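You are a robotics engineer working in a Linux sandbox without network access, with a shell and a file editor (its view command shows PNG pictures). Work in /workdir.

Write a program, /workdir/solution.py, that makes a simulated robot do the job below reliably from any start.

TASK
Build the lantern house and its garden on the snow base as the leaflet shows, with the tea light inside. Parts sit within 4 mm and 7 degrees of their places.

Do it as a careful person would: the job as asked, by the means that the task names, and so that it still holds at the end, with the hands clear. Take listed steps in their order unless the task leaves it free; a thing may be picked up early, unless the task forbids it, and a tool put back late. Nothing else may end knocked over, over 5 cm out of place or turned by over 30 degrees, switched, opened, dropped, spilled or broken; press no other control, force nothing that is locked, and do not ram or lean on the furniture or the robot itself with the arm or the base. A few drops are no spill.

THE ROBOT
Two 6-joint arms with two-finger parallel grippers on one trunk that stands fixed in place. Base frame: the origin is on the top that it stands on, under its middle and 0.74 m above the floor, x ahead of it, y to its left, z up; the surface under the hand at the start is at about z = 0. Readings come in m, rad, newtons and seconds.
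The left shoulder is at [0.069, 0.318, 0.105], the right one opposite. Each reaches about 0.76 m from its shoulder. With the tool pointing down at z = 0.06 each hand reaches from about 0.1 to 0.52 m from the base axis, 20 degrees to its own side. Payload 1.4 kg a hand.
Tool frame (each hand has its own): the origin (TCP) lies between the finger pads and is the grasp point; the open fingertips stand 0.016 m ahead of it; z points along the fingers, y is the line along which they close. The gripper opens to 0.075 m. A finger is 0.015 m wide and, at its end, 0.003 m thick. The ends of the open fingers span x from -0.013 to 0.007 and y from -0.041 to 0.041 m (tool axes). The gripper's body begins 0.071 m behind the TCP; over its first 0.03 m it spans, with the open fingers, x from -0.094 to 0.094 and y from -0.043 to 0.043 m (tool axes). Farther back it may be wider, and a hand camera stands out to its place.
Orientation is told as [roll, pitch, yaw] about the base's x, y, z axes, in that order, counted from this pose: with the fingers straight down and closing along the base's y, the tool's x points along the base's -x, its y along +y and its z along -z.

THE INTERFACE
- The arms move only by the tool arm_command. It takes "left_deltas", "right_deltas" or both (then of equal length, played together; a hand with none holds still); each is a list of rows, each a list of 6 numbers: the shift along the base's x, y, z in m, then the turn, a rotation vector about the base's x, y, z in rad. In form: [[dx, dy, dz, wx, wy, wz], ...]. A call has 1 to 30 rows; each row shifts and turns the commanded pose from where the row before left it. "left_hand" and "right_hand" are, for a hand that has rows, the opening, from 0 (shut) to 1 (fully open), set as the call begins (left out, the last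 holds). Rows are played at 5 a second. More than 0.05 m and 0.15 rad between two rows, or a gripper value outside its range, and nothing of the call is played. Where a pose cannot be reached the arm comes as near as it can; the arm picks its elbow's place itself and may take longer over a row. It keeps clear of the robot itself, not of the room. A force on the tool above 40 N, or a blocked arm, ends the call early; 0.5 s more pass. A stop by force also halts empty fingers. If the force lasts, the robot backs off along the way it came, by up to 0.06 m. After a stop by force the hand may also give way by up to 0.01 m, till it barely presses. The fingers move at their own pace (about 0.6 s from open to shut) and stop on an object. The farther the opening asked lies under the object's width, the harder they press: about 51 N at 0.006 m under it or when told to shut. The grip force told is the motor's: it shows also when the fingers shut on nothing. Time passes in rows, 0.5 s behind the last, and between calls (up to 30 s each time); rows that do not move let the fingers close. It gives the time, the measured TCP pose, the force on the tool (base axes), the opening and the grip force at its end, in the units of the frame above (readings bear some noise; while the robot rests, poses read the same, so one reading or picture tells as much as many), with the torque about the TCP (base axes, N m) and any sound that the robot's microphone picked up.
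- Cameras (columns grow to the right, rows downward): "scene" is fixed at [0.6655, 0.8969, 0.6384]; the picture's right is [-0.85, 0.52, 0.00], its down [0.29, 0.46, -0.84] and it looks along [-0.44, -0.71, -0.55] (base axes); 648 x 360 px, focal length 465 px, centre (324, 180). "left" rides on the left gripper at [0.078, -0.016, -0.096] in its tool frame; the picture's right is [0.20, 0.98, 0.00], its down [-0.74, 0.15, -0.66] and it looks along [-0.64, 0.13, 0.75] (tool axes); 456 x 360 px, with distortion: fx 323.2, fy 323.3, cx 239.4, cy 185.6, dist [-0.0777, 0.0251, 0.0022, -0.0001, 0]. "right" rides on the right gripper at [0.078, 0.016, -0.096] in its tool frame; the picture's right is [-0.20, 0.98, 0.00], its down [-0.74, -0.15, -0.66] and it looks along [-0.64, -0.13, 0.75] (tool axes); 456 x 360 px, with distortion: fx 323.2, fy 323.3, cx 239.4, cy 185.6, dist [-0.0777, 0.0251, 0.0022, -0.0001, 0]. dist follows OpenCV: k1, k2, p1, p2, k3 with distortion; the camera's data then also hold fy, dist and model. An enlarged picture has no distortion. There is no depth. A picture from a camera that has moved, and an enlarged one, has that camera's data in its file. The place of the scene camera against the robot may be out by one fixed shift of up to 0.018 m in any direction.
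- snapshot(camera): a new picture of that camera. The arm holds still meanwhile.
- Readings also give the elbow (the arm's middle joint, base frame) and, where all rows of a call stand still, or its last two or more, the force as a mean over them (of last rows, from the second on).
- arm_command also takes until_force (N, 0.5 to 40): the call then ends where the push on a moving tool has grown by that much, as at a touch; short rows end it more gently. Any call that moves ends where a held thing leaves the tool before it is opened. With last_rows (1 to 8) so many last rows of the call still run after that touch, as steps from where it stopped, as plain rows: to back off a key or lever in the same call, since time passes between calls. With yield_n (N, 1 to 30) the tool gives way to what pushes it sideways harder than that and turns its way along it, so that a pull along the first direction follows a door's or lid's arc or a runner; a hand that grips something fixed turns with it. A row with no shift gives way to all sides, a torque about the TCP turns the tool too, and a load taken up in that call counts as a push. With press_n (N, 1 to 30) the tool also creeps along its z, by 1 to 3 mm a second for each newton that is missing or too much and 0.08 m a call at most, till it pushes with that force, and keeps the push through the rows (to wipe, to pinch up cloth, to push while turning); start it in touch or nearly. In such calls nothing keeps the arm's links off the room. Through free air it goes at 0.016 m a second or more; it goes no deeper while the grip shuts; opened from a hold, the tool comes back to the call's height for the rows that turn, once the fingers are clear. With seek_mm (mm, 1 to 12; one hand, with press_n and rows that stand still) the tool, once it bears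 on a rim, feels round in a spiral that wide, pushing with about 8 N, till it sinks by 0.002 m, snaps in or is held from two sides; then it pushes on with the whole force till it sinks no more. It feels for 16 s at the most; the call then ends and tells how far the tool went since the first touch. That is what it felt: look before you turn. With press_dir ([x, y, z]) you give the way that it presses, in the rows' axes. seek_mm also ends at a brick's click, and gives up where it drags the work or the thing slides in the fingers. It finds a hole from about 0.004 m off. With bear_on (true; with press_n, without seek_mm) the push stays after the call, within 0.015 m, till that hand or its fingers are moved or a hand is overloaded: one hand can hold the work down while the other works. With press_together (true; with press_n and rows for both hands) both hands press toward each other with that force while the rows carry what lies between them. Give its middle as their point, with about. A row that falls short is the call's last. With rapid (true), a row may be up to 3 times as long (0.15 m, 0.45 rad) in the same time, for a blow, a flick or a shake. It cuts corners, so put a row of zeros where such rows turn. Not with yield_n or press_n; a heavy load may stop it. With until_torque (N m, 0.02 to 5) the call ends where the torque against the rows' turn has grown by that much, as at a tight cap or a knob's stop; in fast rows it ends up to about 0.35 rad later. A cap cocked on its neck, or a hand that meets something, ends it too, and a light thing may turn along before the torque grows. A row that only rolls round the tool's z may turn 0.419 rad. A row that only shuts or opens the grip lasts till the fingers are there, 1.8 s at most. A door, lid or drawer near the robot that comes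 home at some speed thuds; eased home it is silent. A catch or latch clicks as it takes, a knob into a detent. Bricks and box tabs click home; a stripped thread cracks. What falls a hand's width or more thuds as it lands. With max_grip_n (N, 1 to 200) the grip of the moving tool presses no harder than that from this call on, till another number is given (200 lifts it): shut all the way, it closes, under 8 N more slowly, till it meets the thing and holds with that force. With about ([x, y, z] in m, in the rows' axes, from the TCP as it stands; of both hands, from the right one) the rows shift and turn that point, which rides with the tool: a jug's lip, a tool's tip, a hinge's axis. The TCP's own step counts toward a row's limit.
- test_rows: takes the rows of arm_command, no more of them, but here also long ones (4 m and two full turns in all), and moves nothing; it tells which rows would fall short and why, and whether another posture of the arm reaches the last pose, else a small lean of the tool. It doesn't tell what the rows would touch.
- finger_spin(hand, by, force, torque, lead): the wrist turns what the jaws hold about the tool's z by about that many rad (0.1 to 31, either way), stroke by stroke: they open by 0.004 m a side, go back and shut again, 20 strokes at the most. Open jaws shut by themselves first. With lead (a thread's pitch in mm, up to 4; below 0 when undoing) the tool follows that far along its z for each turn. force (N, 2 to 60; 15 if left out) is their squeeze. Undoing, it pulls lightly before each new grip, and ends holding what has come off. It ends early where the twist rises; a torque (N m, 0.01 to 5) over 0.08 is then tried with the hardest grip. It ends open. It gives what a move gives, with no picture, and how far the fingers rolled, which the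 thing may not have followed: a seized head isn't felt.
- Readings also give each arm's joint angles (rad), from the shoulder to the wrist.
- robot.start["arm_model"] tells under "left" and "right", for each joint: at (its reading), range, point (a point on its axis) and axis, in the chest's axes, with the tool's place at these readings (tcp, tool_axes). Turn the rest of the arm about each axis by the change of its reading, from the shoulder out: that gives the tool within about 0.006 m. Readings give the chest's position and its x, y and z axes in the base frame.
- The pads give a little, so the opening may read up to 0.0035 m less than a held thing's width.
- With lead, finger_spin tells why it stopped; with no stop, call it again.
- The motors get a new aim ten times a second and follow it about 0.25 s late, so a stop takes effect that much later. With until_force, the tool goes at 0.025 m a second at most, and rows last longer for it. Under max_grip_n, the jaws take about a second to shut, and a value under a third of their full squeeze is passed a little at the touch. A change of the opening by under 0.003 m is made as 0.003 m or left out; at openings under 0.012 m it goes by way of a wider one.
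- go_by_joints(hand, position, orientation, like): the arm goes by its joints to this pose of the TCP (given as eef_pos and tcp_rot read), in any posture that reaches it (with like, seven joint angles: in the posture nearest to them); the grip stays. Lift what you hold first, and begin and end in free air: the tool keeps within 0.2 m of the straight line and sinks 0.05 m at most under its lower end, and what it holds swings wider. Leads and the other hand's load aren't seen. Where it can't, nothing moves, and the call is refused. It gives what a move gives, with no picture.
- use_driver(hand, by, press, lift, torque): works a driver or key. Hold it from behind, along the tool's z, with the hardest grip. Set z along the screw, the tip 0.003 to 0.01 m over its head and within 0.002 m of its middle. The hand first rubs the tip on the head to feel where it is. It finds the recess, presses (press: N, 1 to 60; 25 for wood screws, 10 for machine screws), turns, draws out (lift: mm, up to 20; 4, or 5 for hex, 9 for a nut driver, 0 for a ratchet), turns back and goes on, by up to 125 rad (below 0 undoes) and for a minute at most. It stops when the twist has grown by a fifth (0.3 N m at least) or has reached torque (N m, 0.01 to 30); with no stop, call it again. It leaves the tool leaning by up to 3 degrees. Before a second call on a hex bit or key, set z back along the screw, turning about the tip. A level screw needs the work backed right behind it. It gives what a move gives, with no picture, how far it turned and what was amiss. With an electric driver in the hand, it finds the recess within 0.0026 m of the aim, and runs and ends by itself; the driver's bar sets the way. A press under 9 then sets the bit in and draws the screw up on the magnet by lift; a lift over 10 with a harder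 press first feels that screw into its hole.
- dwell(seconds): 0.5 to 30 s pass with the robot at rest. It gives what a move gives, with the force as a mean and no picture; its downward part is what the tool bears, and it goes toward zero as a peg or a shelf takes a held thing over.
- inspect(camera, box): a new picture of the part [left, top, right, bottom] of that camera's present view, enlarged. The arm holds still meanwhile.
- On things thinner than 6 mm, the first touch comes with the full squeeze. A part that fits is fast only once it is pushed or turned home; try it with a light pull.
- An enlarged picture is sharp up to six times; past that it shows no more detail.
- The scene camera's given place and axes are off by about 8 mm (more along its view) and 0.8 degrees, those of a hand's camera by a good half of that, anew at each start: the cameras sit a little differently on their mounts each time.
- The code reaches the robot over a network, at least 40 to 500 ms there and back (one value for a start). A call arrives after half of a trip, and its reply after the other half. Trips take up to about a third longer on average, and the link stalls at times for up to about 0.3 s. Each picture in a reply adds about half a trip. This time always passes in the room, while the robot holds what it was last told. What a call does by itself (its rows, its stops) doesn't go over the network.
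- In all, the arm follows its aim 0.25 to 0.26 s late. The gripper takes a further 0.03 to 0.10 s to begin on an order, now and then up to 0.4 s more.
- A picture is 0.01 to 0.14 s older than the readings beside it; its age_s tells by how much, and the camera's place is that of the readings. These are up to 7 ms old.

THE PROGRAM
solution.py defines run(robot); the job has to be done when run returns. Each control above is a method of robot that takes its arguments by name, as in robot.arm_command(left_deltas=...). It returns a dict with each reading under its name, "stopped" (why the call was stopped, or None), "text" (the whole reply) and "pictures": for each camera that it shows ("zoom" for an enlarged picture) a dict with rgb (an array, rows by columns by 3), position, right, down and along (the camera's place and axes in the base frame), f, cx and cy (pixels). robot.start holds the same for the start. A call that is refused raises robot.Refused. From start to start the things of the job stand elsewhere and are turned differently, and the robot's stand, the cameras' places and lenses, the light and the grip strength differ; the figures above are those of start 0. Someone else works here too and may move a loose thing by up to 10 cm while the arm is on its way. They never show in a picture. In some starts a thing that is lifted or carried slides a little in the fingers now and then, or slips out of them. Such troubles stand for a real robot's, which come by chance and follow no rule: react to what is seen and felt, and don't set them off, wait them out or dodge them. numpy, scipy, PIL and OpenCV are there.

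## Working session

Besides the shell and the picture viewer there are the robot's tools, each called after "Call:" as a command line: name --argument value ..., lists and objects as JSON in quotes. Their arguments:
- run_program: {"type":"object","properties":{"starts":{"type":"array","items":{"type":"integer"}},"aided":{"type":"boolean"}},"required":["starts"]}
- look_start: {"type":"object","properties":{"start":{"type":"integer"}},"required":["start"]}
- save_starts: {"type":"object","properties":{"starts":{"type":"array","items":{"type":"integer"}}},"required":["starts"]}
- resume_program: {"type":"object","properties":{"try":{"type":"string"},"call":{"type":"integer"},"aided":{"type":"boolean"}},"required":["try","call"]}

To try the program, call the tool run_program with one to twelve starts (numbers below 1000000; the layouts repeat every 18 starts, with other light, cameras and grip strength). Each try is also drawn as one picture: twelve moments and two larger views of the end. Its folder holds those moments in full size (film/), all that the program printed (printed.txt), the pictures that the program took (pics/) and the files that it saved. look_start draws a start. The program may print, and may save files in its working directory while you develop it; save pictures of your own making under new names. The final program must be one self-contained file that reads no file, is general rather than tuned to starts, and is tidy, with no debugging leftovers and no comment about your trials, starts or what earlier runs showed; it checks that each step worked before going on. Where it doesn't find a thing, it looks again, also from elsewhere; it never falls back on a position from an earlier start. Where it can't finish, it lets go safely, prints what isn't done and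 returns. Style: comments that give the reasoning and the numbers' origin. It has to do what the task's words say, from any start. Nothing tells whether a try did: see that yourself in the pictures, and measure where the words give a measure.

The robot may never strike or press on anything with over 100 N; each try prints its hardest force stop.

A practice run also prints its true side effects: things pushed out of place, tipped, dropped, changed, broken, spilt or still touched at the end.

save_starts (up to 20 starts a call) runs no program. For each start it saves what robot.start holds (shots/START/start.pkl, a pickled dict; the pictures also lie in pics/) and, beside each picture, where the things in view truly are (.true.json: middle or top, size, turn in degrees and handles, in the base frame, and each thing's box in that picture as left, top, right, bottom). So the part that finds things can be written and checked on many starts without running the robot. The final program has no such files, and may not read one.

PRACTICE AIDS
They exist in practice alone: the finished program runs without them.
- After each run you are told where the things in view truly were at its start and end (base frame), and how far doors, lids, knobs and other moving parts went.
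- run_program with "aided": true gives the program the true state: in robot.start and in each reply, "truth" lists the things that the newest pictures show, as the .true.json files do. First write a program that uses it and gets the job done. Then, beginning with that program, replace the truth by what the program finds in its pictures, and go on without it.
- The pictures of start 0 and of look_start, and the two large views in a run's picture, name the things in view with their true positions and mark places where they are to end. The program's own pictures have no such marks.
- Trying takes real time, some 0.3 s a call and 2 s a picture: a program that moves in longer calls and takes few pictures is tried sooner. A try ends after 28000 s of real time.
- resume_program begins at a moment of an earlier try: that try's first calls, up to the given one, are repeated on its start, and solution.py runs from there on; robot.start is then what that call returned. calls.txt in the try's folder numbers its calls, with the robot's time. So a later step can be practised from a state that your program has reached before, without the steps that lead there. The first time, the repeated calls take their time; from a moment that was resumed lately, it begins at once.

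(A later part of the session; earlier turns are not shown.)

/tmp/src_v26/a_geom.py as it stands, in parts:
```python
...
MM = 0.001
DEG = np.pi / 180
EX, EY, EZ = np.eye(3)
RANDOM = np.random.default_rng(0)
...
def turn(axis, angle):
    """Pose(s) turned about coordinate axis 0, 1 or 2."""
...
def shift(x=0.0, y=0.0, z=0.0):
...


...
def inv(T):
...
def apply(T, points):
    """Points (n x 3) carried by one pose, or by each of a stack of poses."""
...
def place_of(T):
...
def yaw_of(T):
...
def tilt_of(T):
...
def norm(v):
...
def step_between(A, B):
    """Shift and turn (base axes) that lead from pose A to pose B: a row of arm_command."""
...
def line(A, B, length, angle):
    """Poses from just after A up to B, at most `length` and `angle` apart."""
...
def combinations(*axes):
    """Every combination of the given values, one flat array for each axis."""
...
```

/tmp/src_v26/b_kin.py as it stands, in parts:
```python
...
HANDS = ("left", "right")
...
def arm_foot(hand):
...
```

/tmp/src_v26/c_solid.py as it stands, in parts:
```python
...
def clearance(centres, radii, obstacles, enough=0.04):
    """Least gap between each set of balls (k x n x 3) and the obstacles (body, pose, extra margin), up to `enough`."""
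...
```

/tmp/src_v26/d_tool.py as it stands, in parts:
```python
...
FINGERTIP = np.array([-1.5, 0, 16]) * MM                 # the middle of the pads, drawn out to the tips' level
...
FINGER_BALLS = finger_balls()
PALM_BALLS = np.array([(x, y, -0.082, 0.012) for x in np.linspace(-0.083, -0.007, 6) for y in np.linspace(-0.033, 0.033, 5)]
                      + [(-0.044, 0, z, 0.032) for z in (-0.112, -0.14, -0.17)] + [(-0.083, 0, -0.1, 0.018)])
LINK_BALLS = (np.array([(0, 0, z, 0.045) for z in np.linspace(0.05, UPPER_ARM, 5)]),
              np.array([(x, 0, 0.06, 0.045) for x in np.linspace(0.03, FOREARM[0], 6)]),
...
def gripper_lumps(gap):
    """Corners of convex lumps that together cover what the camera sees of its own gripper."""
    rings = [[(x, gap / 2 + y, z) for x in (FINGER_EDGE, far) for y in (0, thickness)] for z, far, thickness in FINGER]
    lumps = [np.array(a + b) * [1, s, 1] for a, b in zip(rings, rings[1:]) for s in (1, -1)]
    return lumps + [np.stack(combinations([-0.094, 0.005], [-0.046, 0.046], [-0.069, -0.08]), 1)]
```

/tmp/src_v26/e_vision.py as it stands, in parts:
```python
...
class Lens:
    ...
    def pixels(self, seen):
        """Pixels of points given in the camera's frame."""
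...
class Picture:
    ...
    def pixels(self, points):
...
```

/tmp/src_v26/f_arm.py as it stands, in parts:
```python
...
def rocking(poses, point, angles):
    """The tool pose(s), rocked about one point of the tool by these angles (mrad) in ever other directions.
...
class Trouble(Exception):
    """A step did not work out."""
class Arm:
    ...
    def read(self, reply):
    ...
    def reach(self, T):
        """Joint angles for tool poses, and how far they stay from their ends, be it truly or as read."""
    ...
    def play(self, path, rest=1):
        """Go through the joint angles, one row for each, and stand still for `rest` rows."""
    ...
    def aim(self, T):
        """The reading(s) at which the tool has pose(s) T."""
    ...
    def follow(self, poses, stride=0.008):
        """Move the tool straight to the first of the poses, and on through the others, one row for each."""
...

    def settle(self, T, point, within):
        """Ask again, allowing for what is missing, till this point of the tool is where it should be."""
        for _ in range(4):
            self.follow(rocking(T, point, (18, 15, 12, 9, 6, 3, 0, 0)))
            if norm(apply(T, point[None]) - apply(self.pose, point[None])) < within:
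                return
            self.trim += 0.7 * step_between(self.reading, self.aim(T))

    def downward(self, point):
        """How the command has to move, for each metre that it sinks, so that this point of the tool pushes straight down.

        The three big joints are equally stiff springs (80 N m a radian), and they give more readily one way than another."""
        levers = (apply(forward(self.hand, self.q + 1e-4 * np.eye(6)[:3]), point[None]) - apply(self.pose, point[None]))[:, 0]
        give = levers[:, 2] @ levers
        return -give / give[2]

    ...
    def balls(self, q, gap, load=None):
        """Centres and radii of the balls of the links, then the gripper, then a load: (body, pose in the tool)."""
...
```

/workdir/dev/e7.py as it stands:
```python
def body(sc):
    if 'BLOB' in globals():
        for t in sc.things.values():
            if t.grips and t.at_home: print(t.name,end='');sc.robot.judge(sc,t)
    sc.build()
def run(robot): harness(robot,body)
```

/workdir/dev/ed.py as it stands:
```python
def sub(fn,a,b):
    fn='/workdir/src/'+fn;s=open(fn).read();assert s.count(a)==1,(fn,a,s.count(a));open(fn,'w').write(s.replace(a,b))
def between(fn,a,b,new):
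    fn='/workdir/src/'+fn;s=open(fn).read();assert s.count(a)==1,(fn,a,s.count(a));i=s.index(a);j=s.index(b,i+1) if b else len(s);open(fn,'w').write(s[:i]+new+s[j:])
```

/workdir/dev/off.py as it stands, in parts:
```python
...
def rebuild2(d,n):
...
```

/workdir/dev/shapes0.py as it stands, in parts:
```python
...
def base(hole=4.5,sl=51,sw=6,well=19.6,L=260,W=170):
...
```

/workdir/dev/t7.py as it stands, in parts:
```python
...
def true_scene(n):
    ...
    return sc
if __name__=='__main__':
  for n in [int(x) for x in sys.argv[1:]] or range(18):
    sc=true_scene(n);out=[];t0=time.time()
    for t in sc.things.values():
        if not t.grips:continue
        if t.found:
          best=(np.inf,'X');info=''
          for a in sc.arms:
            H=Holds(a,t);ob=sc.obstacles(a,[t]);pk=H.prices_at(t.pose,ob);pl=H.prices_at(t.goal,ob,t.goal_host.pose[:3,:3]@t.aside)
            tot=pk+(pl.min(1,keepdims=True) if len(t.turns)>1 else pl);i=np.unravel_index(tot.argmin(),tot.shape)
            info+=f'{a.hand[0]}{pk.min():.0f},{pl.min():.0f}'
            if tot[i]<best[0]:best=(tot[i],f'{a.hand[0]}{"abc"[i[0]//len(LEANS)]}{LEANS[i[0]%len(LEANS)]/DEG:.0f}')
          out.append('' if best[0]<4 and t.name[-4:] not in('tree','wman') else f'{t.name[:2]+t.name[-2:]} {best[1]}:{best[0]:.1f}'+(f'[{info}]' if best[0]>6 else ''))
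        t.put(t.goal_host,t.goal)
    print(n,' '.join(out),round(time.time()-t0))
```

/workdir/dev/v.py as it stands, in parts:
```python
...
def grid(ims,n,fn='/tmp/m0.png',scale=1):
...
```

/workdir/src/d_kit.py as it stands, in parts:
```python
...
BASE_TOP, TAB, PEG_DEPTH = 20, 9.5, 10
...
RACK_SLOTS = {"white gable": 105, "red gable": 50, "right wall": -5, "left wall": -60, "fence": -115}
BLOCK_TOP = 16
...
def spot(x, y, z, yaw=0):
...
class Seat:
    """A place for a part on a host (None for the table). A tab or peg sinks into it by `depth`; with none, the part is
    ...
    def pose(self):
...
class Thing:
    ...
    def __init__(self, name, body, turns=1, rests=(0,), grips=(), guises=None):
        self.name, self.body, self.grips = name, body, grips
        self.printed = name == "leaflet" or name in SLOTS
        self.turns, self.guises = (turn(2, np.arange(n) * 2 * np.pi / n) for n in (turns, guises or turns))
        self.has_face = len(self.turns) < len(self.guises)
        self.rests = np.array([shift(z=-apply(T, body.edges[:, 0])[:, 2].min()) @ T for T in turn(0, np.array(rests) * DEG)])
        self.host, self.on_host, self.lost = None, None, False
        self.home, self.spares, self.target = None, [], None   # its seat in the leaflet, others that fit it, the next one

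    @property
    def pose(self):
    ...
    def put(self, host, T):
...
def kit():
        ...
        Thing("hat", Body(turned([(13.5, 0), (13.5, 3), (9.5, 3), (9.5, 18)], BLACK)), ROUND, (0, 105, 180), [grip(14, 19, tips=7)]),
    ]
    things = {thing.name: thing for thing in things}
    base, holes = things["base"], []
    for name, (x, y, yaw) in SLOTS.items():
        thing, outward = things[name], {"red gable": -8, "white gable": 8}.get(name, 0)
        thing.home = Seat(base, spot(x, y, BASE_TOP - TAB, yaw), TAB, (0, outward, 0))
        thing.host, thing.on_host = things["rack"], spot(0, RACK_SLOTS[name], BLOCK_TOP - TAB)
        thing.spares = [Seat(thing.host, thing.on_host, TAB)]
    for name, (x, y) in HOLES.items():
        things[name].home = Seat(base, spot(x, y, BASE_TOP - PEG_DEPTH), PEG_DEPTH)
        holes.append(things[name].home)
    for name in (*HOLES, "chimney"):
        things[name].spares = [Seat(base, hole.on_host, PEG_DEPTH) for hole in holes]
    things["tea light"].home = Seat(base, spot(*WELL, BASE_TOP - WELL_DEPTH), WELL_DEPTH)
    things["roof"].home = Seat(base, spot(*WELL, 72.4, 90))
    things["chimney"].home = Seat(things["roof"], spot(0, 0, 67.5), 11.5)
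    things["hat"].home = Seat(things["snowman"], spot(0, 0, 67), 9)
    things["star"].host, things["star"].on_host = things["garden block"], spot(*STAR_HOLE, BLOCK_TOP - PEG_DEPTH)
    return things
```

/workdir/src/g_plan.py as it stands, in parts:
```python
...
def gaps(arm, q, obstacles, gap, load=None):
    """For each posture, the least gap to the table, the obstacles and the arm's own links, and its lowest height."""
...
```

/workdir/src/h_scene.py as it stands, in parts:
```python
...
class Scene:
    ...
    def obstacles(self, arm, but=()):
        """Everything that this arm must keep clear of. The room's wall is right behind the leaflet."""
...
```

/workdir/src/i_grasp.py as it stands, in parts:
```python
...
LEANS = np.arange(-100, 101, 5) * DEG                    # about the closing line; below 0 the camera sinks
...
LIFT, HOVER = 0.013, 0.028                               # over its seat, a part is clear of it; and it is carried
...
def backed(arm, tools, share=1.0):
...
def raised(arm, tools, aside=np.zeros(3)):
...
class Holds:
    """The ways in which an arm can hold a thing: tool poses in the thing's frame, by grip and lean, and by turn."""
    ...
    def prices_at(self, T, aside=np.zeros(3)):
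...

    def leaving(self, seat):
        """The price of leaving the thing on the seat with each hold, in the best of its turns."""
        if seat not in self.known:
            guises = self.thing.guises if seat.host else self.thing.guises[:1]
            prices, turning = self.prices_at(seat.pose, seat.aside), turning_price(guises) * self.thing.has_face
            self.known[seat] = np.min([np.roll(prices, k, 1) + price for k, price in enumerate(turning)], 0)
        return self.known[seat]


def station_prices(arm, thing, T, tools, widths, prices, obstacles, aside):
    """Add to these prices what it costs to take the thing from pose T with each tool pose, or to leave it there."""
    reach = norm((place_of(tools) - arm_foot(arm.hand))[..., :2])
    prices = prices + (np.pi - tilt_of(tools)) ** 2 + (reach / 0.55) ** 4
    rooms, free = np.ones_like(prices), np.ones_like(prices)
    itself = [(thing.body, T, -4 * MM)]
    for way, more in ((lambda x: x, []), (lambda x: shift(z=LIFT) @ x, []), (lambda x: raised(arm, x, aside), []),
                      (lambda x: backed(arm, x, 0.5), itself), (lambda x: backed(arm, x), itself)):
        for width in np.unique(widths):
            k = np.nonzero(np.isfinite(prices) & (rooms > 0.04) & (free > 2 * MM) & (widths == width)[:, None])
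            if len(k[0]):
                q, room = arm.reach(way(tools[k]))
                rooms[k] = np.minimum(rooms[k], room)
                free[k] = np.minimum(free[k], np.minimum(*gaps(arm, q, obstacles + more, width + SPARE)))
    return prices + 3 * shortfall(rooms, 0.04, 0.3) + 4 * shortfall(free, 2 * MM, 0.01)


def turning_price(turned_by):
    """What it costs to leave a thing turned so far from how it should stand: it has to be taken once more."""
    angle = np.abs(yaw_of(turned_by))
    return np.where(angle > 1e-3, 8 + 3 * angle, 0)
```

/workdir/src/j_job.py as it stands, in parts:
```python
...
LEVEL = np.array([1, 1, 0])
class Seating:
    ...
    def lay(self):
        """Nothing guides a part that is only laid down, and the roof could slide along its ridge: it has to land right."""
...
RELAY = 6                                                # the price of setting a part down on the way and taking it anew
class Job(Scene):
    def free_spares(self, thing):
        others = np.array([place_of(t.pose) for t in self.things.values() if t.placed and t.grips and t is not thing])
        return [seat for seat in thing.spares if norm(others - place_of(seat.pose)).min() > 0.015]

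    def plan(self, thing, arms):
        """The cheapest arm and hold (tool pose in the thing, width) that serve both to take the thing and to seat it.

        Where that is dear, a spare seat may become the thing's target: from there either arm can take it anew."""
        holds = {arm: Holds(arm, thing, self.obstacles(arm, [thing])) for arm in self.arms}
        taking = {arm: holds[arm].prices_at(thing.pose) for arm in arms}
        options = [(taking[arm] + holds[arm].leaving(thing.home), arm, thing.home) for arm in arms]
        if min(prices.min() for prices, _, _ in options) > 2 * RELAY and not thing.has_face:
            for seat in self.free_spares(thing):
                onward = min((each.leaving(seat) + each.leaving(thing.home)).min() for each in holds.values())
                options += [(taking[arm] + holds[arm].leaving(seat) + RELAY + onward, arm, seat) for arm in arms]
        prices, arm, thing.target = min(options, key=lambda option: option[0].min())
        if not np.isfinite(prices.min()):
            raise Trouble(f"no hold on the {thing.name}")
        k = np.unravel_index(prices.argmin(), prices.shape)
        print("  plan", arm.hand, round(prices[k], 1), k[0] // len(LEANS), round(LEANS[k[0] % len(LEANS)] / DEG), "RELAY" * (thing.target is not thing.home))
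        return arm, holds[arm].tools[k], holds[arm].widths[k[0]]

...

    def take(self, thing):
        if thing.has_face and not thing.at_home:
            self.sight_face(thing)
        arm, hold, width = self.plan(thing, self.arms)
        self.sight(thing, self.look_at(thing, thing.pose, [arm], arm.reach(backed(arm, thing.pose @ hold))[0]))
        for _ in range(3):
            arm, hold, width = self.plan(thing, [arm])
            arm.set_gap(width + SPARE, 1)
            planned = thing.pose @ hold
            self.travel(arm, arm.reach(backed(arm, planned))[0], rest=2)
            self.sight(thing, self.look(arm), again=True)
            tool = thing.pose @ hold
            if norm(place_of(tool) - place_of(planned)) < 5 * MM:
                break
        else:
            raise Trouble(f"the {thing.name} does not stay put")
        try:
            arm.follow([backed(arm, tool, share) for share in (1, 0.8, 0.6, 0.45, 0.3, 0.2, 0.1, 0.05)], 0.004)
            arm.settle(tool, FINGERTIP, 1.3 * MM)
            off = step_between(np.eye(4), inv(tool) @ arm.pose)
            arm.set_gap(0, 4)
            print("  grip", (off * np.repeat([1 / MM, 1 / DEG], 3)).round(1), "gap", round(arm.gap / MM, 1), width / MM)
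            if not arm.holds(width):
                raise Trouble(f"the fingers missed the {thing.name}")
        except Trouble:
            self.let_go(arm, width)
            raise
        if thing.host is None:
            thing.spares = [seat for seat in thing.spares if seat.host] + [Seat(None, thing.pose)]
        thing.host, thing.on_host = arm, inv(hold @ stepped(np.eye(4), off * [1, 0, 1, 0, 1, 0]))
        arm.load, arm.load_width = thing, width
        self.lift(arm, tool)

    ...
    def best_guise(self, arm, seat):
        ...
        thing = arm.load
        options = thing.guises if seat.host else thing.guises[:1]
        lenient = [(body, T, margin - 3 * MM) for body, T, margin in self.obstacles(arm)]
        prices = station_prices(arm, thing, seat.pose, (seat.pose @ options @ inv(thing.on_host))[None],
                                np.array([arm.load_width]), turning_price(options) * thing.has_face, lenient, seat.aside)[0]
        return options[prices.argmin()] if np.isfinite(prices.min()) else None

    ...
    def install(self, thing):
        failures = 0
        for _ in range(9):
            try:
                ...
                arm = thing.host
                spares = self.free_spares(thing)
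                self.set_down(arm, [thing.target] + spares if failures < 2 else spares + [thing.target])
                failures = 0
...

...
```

View /tmp/m0.png

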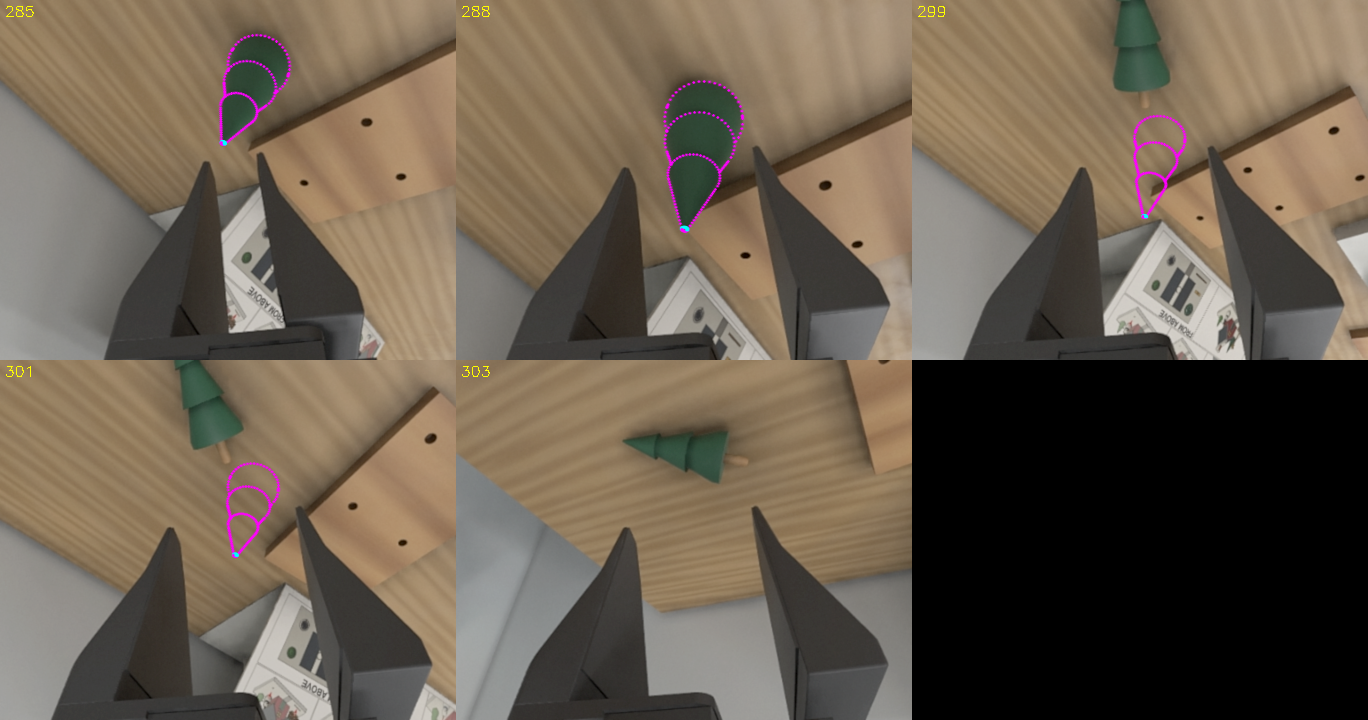

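```bash
cd /workdir/dev; cat > t11.py <<'E'
from off import *
shots,log,P,E=pickle.load(open('/workdir/runs/027_start1/out.pkl','rb'))
sc=rebuild2('027_start1',1);a=sc.arms[1]
T=shots[1][10][0][1]
for c in (287,289,290,293):
    a.read(log[c-1][2]);print(c,'tip in tool',(apply(inv(a.pose)@T,np.array([[0,0,0.11],[0,0,0.023]]))/MM).round(1).ravel())
p=sc.shots[1];im=cv2.resize(gam(p.rgb,0.5),None,fx=3,fy=3,interpolation=cv2.INTER_CUBIC);a.read(log[286][2])
for x in (0,5,10,15):
  for z,col in ((-65,(255,0,0)),(-71,(0,255,0))):
    px=p.pixels(apply(a.pose,np.array([[x,y,z] for y in(-20,20)])*MM));cv2.line(im,*[tuple((q*3).astype(int)) for q in px],col,1);cv2.putText(im,f'{x},{z}',tuple((px[int(z<-66)]*3).astype(int)),0,0.45,col,1)
grid([im[700:]],1)
E
python t11.py
```

```text
287 tip in tool [  4.1  -0.8 -24.4  -3.7   6.2  62. ]
289 tip in tool [  5.8   3.4 -63.9  -2.    5.   22.7]
290 tip in tool [  2.4   2.9 -64.5  -6.8   5.2  21.9]
293 tip in tool [  2.5   2.5 -65.8  -6.7   4.7  20.7]
```

View /tmp/m0.png

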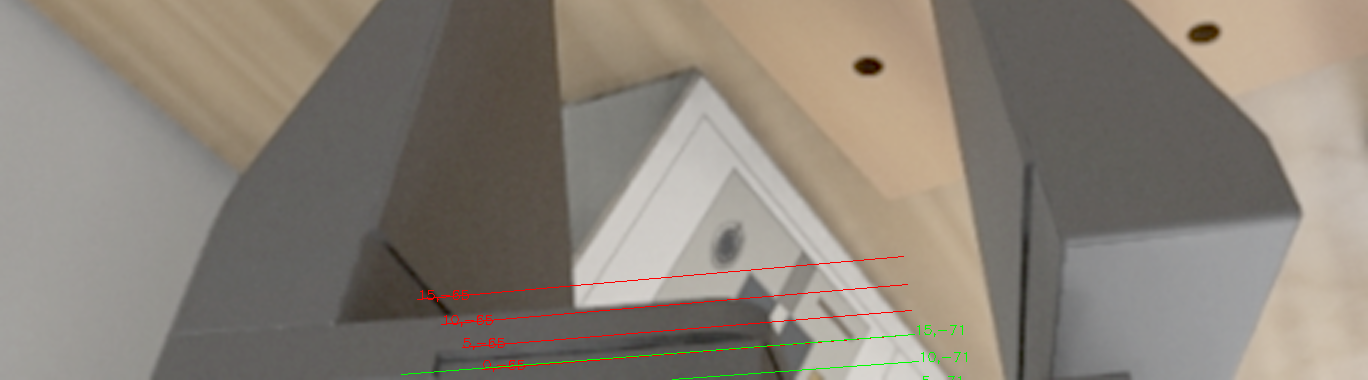

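```bash
cd /workdir/dev; python - <<'E'
from ed import *
between('d_tool.py','PALM_BALLS =','LINK_BALLS','''# The fingers' carriages reach across the gap between them, from 62 mm behind the TCP on.
PALM_BALLS = np.array([(x, y, -0.074, 0.012) for x in np.linspace(-0.083, -0.007, 6) for y in np.linspace(-0.033, 0.033, 5)]
                      + [(0.004, y, -0.067, 0.007) for y in np.linspace(-0.024, 0.024, 9)]
                      + [(-0.044, 0, z, 0.032) for z in (-0.112, -0.14, -0.17)] + [(-0.083, 0, -0.1, 0.018)])
''')
sub('d_tool.py','combinations([-0.094, 0.005], [-0.046, 0.046], [-0.069, -0.08])','combinations([-0.094, 0.006], [-0.046, 0.046], [-0.062, -0.08])')
between('f_arm.py','    def settle(self','    def downward','''    def settle(self, T, point, within):
        """Ask again, allowing for what is missing, till this point of the tool is where it should be. Gives the miss.

        The hand sags by 3 mm at most; with twice that, something is in its way."""
        for _ in range(4):
            self.follow(rocking(T, point, (18, 15, 12, 9, 6, 3, 0, 0)))
            miss = norm(apply(T, point[None]) - apply(self.pose, point[None]))[0]
            if not within < miss < 6 * MM:
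                break
            self.trim += 0.7 * step_between(self.reading, self.aim(T))
        return miss

''')
sub('j_job.py','''            arm.settle(tool, FINGERTIP, 1.3 * MM)
''','''            if arm.settle(tool, FINGERTIP, 1.3 * MM) > 3 * MM:
                raise Trouble(f"the fingers do not get around the {thing.name}")
''')
between('i_grasp.py','    def leaving(self','def station_prices','''    def leaving(self, seat):
        """The price of leaving the thing on the seat with each hold, in the best of its turns."""
        if seat not in self.known:
            prices = self.prices_at(seat.pose, seat.aside)
            self.known[seat] = np.min([np.roll(prices, k, 1) + price for k, price in enumerate(turning_prices(self.thing, seat))], 0)
        return self.known[seat]


''')
between('i_grasp.py','def turning_price',None,'''def turning_prices(thing, seat):
    """What it costs to leave a thing on the seat in each of its guises: one that looks the wrong way is taken once more."""
    angle = np.abs(yaw_of(thing.guises))
    return np.where(angle > 1e-3, 8 + 3 * angle, 0) * (thing.has_face and seat is thing.home)
''')
between('j_job.py','    def free_spares','    def plan','''    def spare_seats(self, thing):
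        """Free seats that fit the thing and, unless it stands on a tab or peg, free places on the table to lay it as it lay.

        The table's edges are not known, but it surely reaches from one thing on it to another."""
        others = [t for t in self.things.values() if t.placed and t is not thing]
        places = np.array([place_of(t.pose) for t in others if t.grips])
        seats = [seat for seat in thing.spares if norm(places - place_of(seat.pose)).min() > 0.015]
        if thing.rest is not None and (not seats or tilt_of(thing.rest) > 1):
            ends = RANDOM.choice([place_of(t.pose) for t in others] + [arm_foot(hand) for hand in HANDS], (400, 2)) * LEVEL
            middles = ends[:, 0] + RANDOM.random((400, 1)) * (ends[:, 1] - ends[:, 0])
            room = clearance(middles[:, None] + 0.01 * EZ, np.zeros(1), self.obstacles(self.arms[0], [thing]), 0.2) - thing.body.radius
            middles = middles[np.argsort(-np.minimum(room, 0.06) + 0.05 * norm(middles - place_of(thing.home.pose)))[:16]]
            centred = pose(p=-apply(thing.rest, thing.body.middle[None])[0] * LEVEL) @ thing.rest
            seats += [Seat(None, pose(p=middle) @ turn(2, 2.4 * k) @ centred) for k, middle in enumerate(middles)]
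        return seats

''')
sub('j_job.py','''> 2 * RELAY and not thing.has_face:
            for seat in self.free_spares(thing):''','''> 2 * RELAY:
            for seat in self.spare_seats(thing):''')
sub('j_job.py','''        if thing.host is None:
            thing.spares = [seat for seat in thing.spares if seat.host] + [Seat(None, thing.pose)]
''','')
sub('j_job.py','''    def take(self, thing):
''','''    def take(self, thing):
        thing.rest = None if thing.host else thing.rests[np.abs(tilt_of(thing.rests) - tilt_of(thing.pose)).argmin()]
''')
sub('j_job.py','''        options = thing.guises if seat.host else thing.guises[:1]
''','')
sub('j_job.py','''(seat.pose @ options @ inv(thing.on_host))[None],
                                np.array([arm.load_width]), turning_price(options) * thing.has_face, lenient, seat.aside)[0]
        return options[prices.argmin()]''','''(seat.pose @ thing.guises @ inv(thing.on_host))[None],
                                np.array([arm.load_width]), turning_prices(thing, seat), lenient, seat.aside)[0]
        return thing.guises[prices.argmin()]''')
sub('j_job.py','spares = self.free_spares(thing)','spares = self.spare_seats(thing)')
sub('d_kit.py','''        self.host, self.on_host, self.lost = None, None, False
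''','''        self.host, self.on_host, self.lost = None, None, False
        self.rest = self.rests[0]                        # how it lay on the table when it was last taken from there
''')
sub('j_job.py','thing.rest = None if thing.host else thing.rests[np.abs(tilt_of(thing.rests) - tilt_of(thing.pose)).argmin()]','''if thing.host is None:
            thing.rest = thing.rests[np.abs(tilt_of(thing.rests) - tilt_of(thing.pose)).argmin()]''')
sub('j_job.py','if thing.rest is not None and (not seats or tilt_of(thing.rest) > 1):','if not thing.spares or tilt_of(thing.rest) > 1:')
s=open('t7.py').read()
i=s.index("if __name__")
s=s[:i]+'''if __name__=='__main__':
  for n in [int(x) for x in sys.argv[1:]] or range(18):
    sc=true_scene(n);sc.__class__=Job;out=[];t0=time.time();import io,contextlib
    for t in sc.things.values():
        if not t.grips:continue
        t.rest=t.rests[np.abs(tilt_of(t.rests)-tilt_of(t.pose)).argmin()]
        f=io.StringIO()
        with contextlib.redirect_stdout(f):
            try: sc.plan(t,sc.arms)
            except Trouble: print('plan NONE 99')
        w=f.getvalue().split()
        if float(w[2])>4.5: out.append(t.name+':'+' '.join(w[1:])+(' table' if t.target.host is None else '')+';')
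        t.put(t.home.host,t.home.pose)
    print(n,*out,round(time.time()-t0))
'''
open('t7.py','w').write(s)
E
export OMP_NUM_THREADS=1; (python t7.py 0 1 2 3 4 5 6 7 8 > /tmp/a.txt &  python t7.py 9 10 11 12 13 14 15 16 17 > /tmp/b.txt; wait); cat /tmp/a.txt /tmp/b.txt
```

```text
0 8
1 7
2 fence:NONE 99; 7
3 tall tree:right 8.8 0 15 RELAY; snowman:right 9.6 0 -45 RELAY; 11
4 tea light:right 4.9 0 10; snowman:right 5.6 1 -25; fence:right 4.6 0 -15; 8
5 small tree:left 21.1 1 -65; snowman:right 4.8 1 15; 20
6 small tree:right 6.9 0 -30; star:right 5.5 0 -40; 8
7 snowman:right 9.3 0 30 RELAY; 8
8 7
9 fence:left 4.8 0 -50; 9
10 tall tree:right 5.4 0 35; fence:left 4.9 1 40; 8
11 white gable:left 4.6 1 -40; snowman:left 11.4 0 100 RELAY table; fence:NONE 99; 12
12 star:left 5.9 0 -40; 7
13 8
14 white gable:left 5.3 1 -35; fence:left 4.8 0 -50; 7
15 tall tree:right 11.2 0 30 RELAY; 11
16 tall tree:right 9.1 0 15 RELAY; 11
17 tall tree:left 5.9 0 -50; 8
```

```bash
cd /workdir/dev; cat > t12.py <<'E'
from t7 import *
name=sys.argv[1]
for n in map(int,sys.argv[2:]):
    sc=true_scene(n);K=sc.things
    for t in K.values():
        if t.name==name:break
        if t.grips:t.put(t.home.host,t.home.pose)
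    print(n,'base',place_of(sc.base.pose).round(2),round(yaw_of(sc.base.pose)/DEG),name,place_of(t.pose).round(2),round(yaw_of(t.pose)/DEG),'home',place_of(t.home.pose).round(2))
    for a in sc.arms:
        H=Holds(a,t,sc.obstacles(a,[t]));pk=H.prices_at(t.pose).min(1);pl=H.leaving(t.home).min(1)
        for g in range(len(t.grips)):
            for lab,p in (('own',H.prices.min(1)),('pick',pk),('place',pl)):
                r=p[g*len(LEANS):(g+1)*len(LEANS)]
                if np.isfinite(r).any() and (lab!='own' or a is sc.arms[0]): print(' ',a.hand[0],g,lab,' '.join(f'{round(l/DEG)}:{x:.0f}' for l,x in zip(LEANS,r) if np.isfinite(x)))
E
python t12.py fence 2 11
```

```text
2 base [0.33 0.3  0.  ] -42 fence [0.39 0.49 0.01] -125 home [0.23 0.3  0.01]
  l 0 own -100:0 -95:0 -90:0 -85:0 -80:0 -75:0 -70:0 -65:0 -60:0 -55:0 -50:0 -45:0 -40:0 -35:0 -30:0 -25:0 -20:0 -15:0 -10:0 -5:0 0:0 5:0 10:0 15:0 20:0 25:0 30:0 35:0 40:0 45:0 50:0 55:0 60:0 65:0 70:0 75:0 80:0 85:0 90:0 95:0 100:0
  l 0 pick -20:3 -15:0 -10:0 -5:0 0:1 5:1
  l 0 place -50:5 50:5 55:5
  l 1 own -100:1 -95:1 -90:1 -85:1 -80:1 -75:1 -70:1 -65:1 -60:1 -55:1 -50:1 -45:1 -40:1 -35:1 -30:1 -25:1 -20:1 -15:1 -10:1 -5:1 0:1 5:1 10:1 15:1 20:1 25:1 30:1 35:1 40:1 45:1 50:1 55:1 60:1 65:1 70:1 75:1 80:1 85:1 90:1 95:1 100:1
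  l 1 pick -20:1 -15:1 -10:1 -5:1 0:2 5:3
  l 1 place 50:5 55:5
  l 2 own -100:1 -95:1 -90:1 -85:1 -80:1 -75:1 -70:1 -65:1 -60:1 -55:1 -50:1 -45:1 -40:1 -35:1 -30:1 -25:1 -20:1 -15:1 -10:1 -5:1 0:1 5:1 10:1 15:1 20:1 25:1 30:1 35:1 40:1 45:1 50:1 55:1 60:1 65:1 70:1 75:1 80:1 85:1 90:1 95:1 100:1
  l 2 pick -25:2 -20:2 -15:2 -10:2 -5:2 0:3
  l 2 place 50:5
11 base [0.31 0.34 0.  ] -38 fence [0.48 0.48 0.01] -143 home [0.2  0.34 0.01]
  l 0 own -100:0 -95:0 -90:0 -85:0 -80:0 -75:0 -70:0 -65:0 -60:0 -55:0 -50:0 -45:0 -40:0 -35:0 -30:0 -25:0 -20:0 -15:0 -10:0 -5:0 0:0 5:0 10:0 15:0 20:0 25:0 30:0 35:0 40:0 45:0 50:0 55:0 60:0 65:0 70:0 75:0 80:0 85:0 90:0 95:0 100:0
  l 0 pick -25:1 -20:1 -15:1 -10:1 -5:2
  l 0 place 35:4 40:3 45:2 50:3
  l 1 own -100:1 -95:1 -90:1 -85:1 -80:1 -75:1 -70:1 -65:1 -60:1 -55:1 -50:1 -45:1 -40:1 -35:1 -30:1 -25:1 -20:1 -15:1 -10:1 -5:1 0:1 5:1 10:1 15:1 20:1 25:1 30:1 35:1 40:1 45:1 50:1 55:1 60:1 65:1 70:1 75:1 80:1 85:1 90:1 95:1 100:1
  l 1 pick -30:2 -25:2 -20:2 -15:1 -10:2
  l 1 place 10:5 15:5 20:5 25:5 30:4 35:4 40:3 45:3
  l 2 own -100:1 -95:1 -90:1 -85:1 -80:1 -75:1 -70:1 -65:1 -60:1 -55:1 -50:1 -45:2 -40:2 -35:2 -30:2 -25:2 -20:2 -15:2 -10:2 -5:1 0:1 5:1 10:1 15:1 20:1 25:1 30:1 35:1 40:1 45:1 50:1 55:1 60:1 65:1 70:1 75:1 80:1 85:1 90:1 95:1 100:1
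  l 2 pick -35:3 -30:2 -25:2 -20:2 -15:2 -10:4
  l 2 place 5:5 10:5 15:6 20:5 25:5 30:5 35:6 40:4 45:3
```

```bash
cd /workdir/dev; python - <<'E'
from ed import *
sub('d_kit.py','''        thing.spares = [Seat(thing.host, thing.on_host, TAB)]
''','''        thing.spares = [Seat(thing.host, spot(0, y, BLOCK_TOP - TAB), TAB) for y in RACK_SLOTS.values()]
''')
E
export OMP_NUM_THREADS=1; (python t7.py 2 > /tmp/a.txt &  python t7.py 11 > /tmp/b.txt; wait); cat /tmp/a.txt /tmp/b.txt
cat >> t12.py <<'E'
    a=sc.arms[0];H=Holds(a,t,sc.obstacles(a,[t]))
    for s in t.spares:
        p=H.leaving(s).min(1);print('  slot',place_of(s.pose).round(2),[[round(l/DEG) for l in LEANS[np.isfinite(p[g*41:g*41+41])][[0,-1]]] if np.isfinite(p[g*41:g*41+41]).any() else None for g in range(3)])
E
python t12.py fence 2 11 | grep slot
```

```text
2 fence:left 16.7 0 -20 RELAY; 10
11 white gable:left 4.6 1 -40; snowman:left 11.4 0 100 RELAY table; fence:NONE 99; 16
  slot [0.57 0.37 0.01] [[-60, -20], [-60, -20], [-60, -25]]
  slot [0.52 0.4  0.01] [[-35, -10], [-40, -10], [-45, -15]]
  slot [0.48 0.43 0.01] [[-25, 0], [-25, -5], [-35, -5]]
  slot [0.43 0.46 0.01] [[-5, 5], [-15, 0], [-15, 0]]
  slot [0.39 0.49 0.01] [[-20, 5], [-20, 5], [-25, 0]]
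  slot [0.62 0.31 0.01] [[-60, -30], [-60, -35], [-60, -35]]
  slot [0.58 0.35 0.01] [[-60, -20], [-60, -25], [-60, -25]]
  slot [0.55 0.4  0.01] [[-50, -15], [-50, -20], [-55, -20]]
  slot [0.52 0.44 0.01] [[-35, -10], [-40, -15], [-40, -15]]
  slot [0.48 0.48 0.01] [[-25, -5], [-30, -10], [-35, -10]]
```

```bash
cd /workdir/dev; cat > t13.py <<'E'
from t7 import *
name=sys.argv[1]
for n in map(int,sys.argv[2:]):
    sc=true_scene(n);K=sc.things
    for t in K.values():
        if t.name==name:break
        if t.grips:t.put(t.home.host,t.home.pose)
    a=sc.arms[0];ob=sc.obstacles(a,[t]);H=Holds(a,t,ob);names={id(x.body):k for k,x in K.items()}
    for lab,T in (('pick',t.pose),('place',t.home.pose)):
      for g in range(len(t.grips)):
        for L in (-20,-10,-5,0,5,10,20):
            k=g*41+(L+100)//5;best=None
            for j in range(2):
                tool=T@H.tools[k,j];W=np.array([tool,shift(z=LIFT)@tool,raised(a,tool),backed(a,tool,0.5),backed(a,tool)]);q,room=a.reach(W)
                if best is None or room.min()>best[0].min(): best=room,q,W
            room,q,W=best;fr=np.minimum(*gaps(a,q,ob,0.017));i=fr.argmin();c,r=a.balls(q[i:i+1],0.017)
            who=min(ob,key=lambda o:clearance(c,r,[o])[0])
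            if g!=1: print(n,lab,g,L,'room',room.round(2),'free',(fr/MM).round(0),names.get(id(who[0])),round(clearance(c,r,[who])[0]/MM),q[room.argmin()].round(2))
E
python t13.py fence 11
```

```text
11 pick 0 -20 room [0.67 0.62 0.56 0.6  0.53] free [13. 25. 30. 23. 19.] rack 13 [-0.39  0.52  1.3   0.99  1.66  0.24]
11 pick 0 -10 room [0.35 0.3  0.23 0.27 0.17] free [14. 25. 38. 35. 40.] rack 14 [-0.41  0.78  0.85  1.35  1.61  0.23]
11 pick 0 -5 room [0.16 0.1  0.17 0.23 0.28] free [14. 26. 38. 36. 40.] rack 14 [-0.42  0.95  0.69  1.42  1.59  0.22]
11 pick 0 0 room [-0.87 -0.87 -0.87 -0.87 -0.87] free [15. 26. 38. 36. 40.] rack 15 [-0.38  0.61  1.34  1.19  1.57 -2.88]
11 pick 0 5 room [-0.86 -0.86 -0.86 -0.86 -0.86] free [14. 26. 38. 35. 28.] rack 14 [-0.37  0.53  1.48  1.05  1.59 -2.87]
11 pick 0 10 room [-0.85 -0.85 -0.85 -0.85 -0.85] free [14. 26. 32. 27. 16.] rack 14 [-0.36  0.46  1.62  0.9   1.62 -2.87]
11 pick 0 20 room [-0.85 -0.85 -0.85 -0.84 -0.83] free [13. 25. 25. 17.  8.] roof 8 [-0.34  0.34  1.86  0.61  1.67 -2.86]
11 pick 2 -20 room [0.59 0.54 0.48 0.53 0.46] free [13. 25. 38. 34. 40.] rack 13 [-0.4   0.64  1.1   1.06  1.65  0.23]
11 pick 2 -10 room [0.17 0.07 0.21 0.21 0.2 ] free [14. 19. 34. 33. 40.] rack 14 [-0.43  1.01  0.57  1.39  1.61  0.21]
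11 pick 2 -5 room [-0.86 -0.86 -0.86 -0.86 -0.86] free [14. 26. 36. 35. 31.] rack 14 [-0.38  0.35  1.57  1.06  1.55 -2.88]
11 pick 2 0 room [-0.85 -0.85 -0.85 -0.85 -0.85] free [15. 26. 26. 22. 19.] rack 15 [-0.37  0.5   1.51  1.13  1.57 -2.86]
11 pick 2 5 room [-0.84 -0.84 -0.84 -0.84 -0.84] free [14. 22. 16. 11.  5.] roof 5 [-0.35  0.43  1.63  0.99  1.6  -2.85]
11 pick 2 10 room [-0.83 -0.83 -0.83 -0.83 -0.83] free [14. 15.  8.  3. -9.] roof -9 [-0.34  0.36  1.76  0.86  1.62 -2.85]
11 pick 2 20 room [-0.82 -0.82 -0.82 -0.82 -0.81] free [ -1.   1.  -1. -10. -13.] roof -13 [-0.32  0.25  1.98  0.58  1.68 -2.84]
11 place 0 -20 room [0.49 0.44 0.38 0.37 0.25] free [-3.  1.  4.  9. 20.] roof -3 [-0.48 -0.62  2.35  1.26  1.25 -1.12]
11 place 0 -10 room [0.48 0.42 0.36 0.36 0.26] free [-14. -13. -11.  -9.   3.] roof -14 [-0.23 -0.52  2.29  1.26  1.43 -0.89]
11 place 0 -5 room [0.46 0.4  0.34 0.35 0.25] free [-14. -19. -11. -11.  -5.] roof -19 [-0.14 -0.45  2.26  1.27  1.51 -0.8 ]
11 place 0 0 room [0.44 0.38 0.32 0.33 0.23] free [-14. -14. -11. -14.  -6.] roof -14 [-0.06 -0.37  2.22  1.29  1.57 -0.72]
11 place 0 5 room [0.42 0.36 0.29 0.31 0.21] free [-14. -14. -17. -19.  -9.] roof -19 [ 0.01 -0.28  2.18  1.31  1.62 -0.65]
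11 place 0 10 room [0.39 0.33 0.26 0.28 0.18] free [-12. -13. -14. -17. -11.] roof -17 [ 0.07 -0.2   2.15  1.34  1.67 -0.59]
11 place 0 20 room [0.32 0.27 0.2  0.22 0.16] free [-10. -13. -13. -13.  -9.] roof -13 [ 0.17 -0.08  2.1   1.36  1.76 -0.47]
11 place 2 -20 room [0.56 0.52 0.46 0.45 0.34] free [-16. -11.  -8.  -8.   5.] roof -16 [-0.3  -0.58  2.33  1.18  1.29 -0.93]
11 place 2 -10 room [0.53 0.47 0.41 0.42 0.31] free [-15. -15. -11. -11.  -4.] roof -15 [-0.1  -0.44  2.25  1.21  1.45 -0.76]
11 place 2 -5 room [0.5  0.45 0.38 0.39 0.29] free [-12. -19. -11. -11.  -6.] roof -19 [-0.03 -0.36  2.21  1.23  1.52 -0.69]
11 place 2 0 room [0.47 0.41 0.35 0.36 0.26] free [-13. -15. -11. -14.  -6.] roof -15 [ 0.04 -0.28  2.16  1.26  1.57 -0.63]
11 place 2 5 room [0.43 0.38 0.31 0.33 0.22] free [-14. -15. -14. -18.  -8.] roof -18 [ 0.09 -0.19  2.11  1.29  1.62 -0.57]
11 place 2 10 room [0.39 0.34 0.27 0.29 0.19] free [-13. -12. -16. -15. -10.] roof -16 [ 0.13 -0.1   2.07  1.33  1.66 -0.53]
11 place 2 20 room [0.35 0.29 0.22 0.23 0.16] free [3. 4. 8. 8. 5.] base 13 [-1.56 -0.63  2.52  1.36  1.09  0.84]
```

```bash
cd /workdir/dev; cat > t13.py <<'E'
from t7 import *
name=sys.argv[1]
for n in map(int,sys.argv[2:]):
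    sc=true_scene(n);K=sc.things
    for t in K.values():
        if t.name==name:break
        if t.grips:t.put(t.home.host,t.home.pose)
    a=sc.arms[0];ob=sc.obstacles(a,[t]);H=Holds(a,t,ob);names={id(x.body):k for k,x in K.items()}
    T=t.home.pose
    for g in range(len(t.grips)):
        for L in (-50,-45,-40,-35,-30,-25,-20,-15):
            k=g*41+(L+100)//5;best=None
            for j in range(2):
                tool=T@H.tools[k,j];W=np.array([tool,shift(z=LIFT)@tool,raised(a,tool),backed(a,tool,0.5),backed(a,tool)]);q,room=a.reach(W)
                if best is None or room.min()>best[0].min(): best=room,q,W
            room,q,W=best;fr=np.minimum(*gaps(a,q,ob,0.017));i=fr.argmin();c,r=a.balls(q[i:i+1],0.017)
            who=min(ob,key=lambda o:clearance(c,r,[o])[0]);kk=np.argmin([clearance(c[:,m:m+1],r[m:m+1],[who])[0] for m in range(len(r))])
            print(n,g,L,'room',room.round(2),'free',(fr/MM).round(0),names.get(id(who[0])),round(clearance(c,r,[who])[0]/MM),(apply(inv(W[i]),c[0,kk:kk+1])[0]/MM).round(),q[room.argmin()].round(2))
E
python t13.py fence 11
```

```text
11 0 -50 room [ 0.23  0.23  0.19  0.01 -0.18] free [ 4.  8. 11.  6.  9.] star 4 [-22.  33. -74.] [-1.34 -0.4   2.46  1.54  0.8  -2.19]
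11 0 -45 room [0.31 0.31 0.25 0.19 0.01] free [ 1.  8. 11.  8. 12.] star 1 [-22.  33. -74.] [-1.22 -0.49  2.45  1.49  0.83 -2.  ]
11 0 -40 room [0.4  0.36 0.3  0.25 0.09] free [ 1.  7. 12. 11. 16.] star 1 [-37.  33. -74.] [-1.08 -0.57  2.43  1.43  0.89 -1.8 ]
11 0 -35 room [0.46 0.4  0.34 0.3  0.15] free [ 0.  7. 12. 12. 15.] star 0 [ -7.  33. -74.] [-0.99 -0.68  2.44  1.37  0.92 -1.67]
11 0 -30 room [0.48 0.42 0.36 0.33 0.2 ] free [-1.  6. 10. 11. 21.] star -1 [-22.  33. -74.] [-0.78 -0.65  2.39  1.32  1.05 -1.42]
11 0 -25 room [0.49 0.44 0.37 0.36 0.23] free [-0.  5. 10. 11. 20.] star 0 [-22.  33. -74.] [-0.62 -0.65  2.37  1.29  1.15 -1.26]
11 0 -20 room [0.49 0.44 0.38 0.37 0.25] free [-3.  1.  4.  9. 20.] roof -3 [-74.  20. -48.] [-0.48 -0.62  2.35  1.26  1.25 -1.12]
11 0 -15 room [0.49 0.43 0.37 0.37 0.26] free [-7. -7. -5. -0. 14.] roof -7 [-79.  23. -60.] [-0.35 -0.58  2.32  1.26  1.35 -1.  ]
11 1 -50 room [ 0.22  0.22  0.22  0.18 -0.04] free [-1.  1.  8.  9. 10.] star -1 [-22.  33. -74.] [-1.23 -0.46  2.48  1.48  0.76 -2.05]
11 1 -45 room [0.31 0.31 0.31 0.28 0.1 ] free [-1.  1.  8.  9. 14.] star -1 [-37.  33. -74.] [-1.1  -0.55  2.46  1.42  0.8  -1.84]
11 1 -40 room [0.42 0.42 0.39 0.33 0.16] free [-2.  2.  7.  8. 19.] star -2 [-22.  33. -74.] [-0.96 -0.61  2.44  1.35  0.87 -1.64]
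11 1 -35 room [0.46 0.48 0.41 0.37 0.22] free [-1.  1.  8.  9. 19.] star -1 [ -7.  33. -74.] [-0.81 -0.65  2.42  1.3   0.96 -1.45]
11 1 -30 room [0.48 0.49 0.43 0.4  0.26] free [-1.  0.  4.  8. 18.] star -1 [ -7.  33. -74.] [-0.65 -0.66  2.4   1.26  1.07 -1.28]
11 1 -25 room [0.51 0.49 0.43 0.41 0.29] free [-6. -6. -3.  6. 18.] roof -6 [-79.  23. -60.] [-0.51 -0.64  2.37  1.23  1.17 -1.14]
11 1 -20 room [0.54 0.48 0.42 0.41 0.3 ] free [-12. -11.  -6.  -4.  12.] roof -12 [-83.  33. -74.] [-0.37 -0.6   2.34  1.22  1.27 -1.01]
11 1 -15 room [0.53 0.47 0.41 0.41 0.3 ] free [-19. -11.  -8. -11.   3.] roof -19 [-83.  33. -74.] [-0.26 -0.55  2.31  1.22  1.36 -0.91]
11 2 -50 room [0.23 0.23 0.23 0.22 0.11] free [-2. -1.  4.  6. 12.] star -2 [-22.  33. -74.] [-1.12 -0.51  2.5   1.41  0.73 -1.91]
11 2 -45 room [0.33 0.33 0.33 0.31 0.17] free [-1. -1.  3.  5. 14.] star -1 [ -7.  33. -74.] [-0.99 -0.59  2.48  1.34  0.79 -1.69]
11 2 -40 room [0.42 0.44 0.44 0.41 0.24] free [-1. -1.  6.  7. 15.] star -1 [ -7.  33. -74.] [-0.85 -0.64  2.46  1.28  0.87 -1.5 ]
11 2 -35 room [0.45 0.5  0.48 0.44 0.28] free [-2. -1.  1.  5. 15.] roof -2 [-79.  23. -60.] [-0.7  -0.66  2.43  1.23  0.97 -1.32]
11 2 -30 room [0.48 0.53 0.48 0.45 0.32] free [-10.  -9.  -5.   3.  15.] roof -10 [-79.  23. -60.] [-0.55 -0.66  2.4   1.2   1.08 -1.17]
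11 2 -25 room [0.52 0.53 0.47 0.46 0.33] free [-12. -11.  -6.  -4.  12.] roof -12 [-83.  33. -74.] [-0.42 -0.63  2.37  1.18  1.19 -1.04]
11 2 -20 room [0.56 0.52 0.46 0.45 0.34] free [-16. -11.  -8.  -8.   5.] roof -16 [-83.  33. -74.] [-0.3  -0.58  2.33  1.18  1.29 -0.93]
11 2 -15 room [0.56 0.5  0.44 0.44 0.33] free [-19. -12. -11. -11.   1.] roof -19 [-68.  33. -74.] [-0.19 -0.52  2.29  1.19  1.37 -0.84]
```

```bash
cd /workdir/dev; python - <<'E'
from ed import *
sub('d_kit.py','''    things["tea light"].home =''','''    # The gripper is just as wide as the way past the star, so the fence goes in leaning away by half its slot's play.
    things["fence"].home.on_host = things["fence"].home.on_host @ turn(0, 2.5 * DEG)
    things["tea light"].home =''')
E
export OMP_NUM_THREADS=1; (python t7.py 2 9 4 > /tmp/a.txt &  python t7.py 11 10 14 > /tmp/b.txt; wait); cat /tmp/a.txt /tmp/b.txt; cd ..; dev/build.sh dev/common.py /tmp/blob.py dev/e7.py
```

```text
2 fence:left 10.6 0 -15 RELAY; 9
9 8
4 tea light:right 4.9 0 10; snowman:right 5.6 1 -25; 8
11 white gable:left 4.6 1 -40; snowman:left 11.4 0 100 RELAY table; 14
10 tall tree:right 5.4 0 35; 9
14 white gable:left 5.3 1 -35; 7
2022 solution.py
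```

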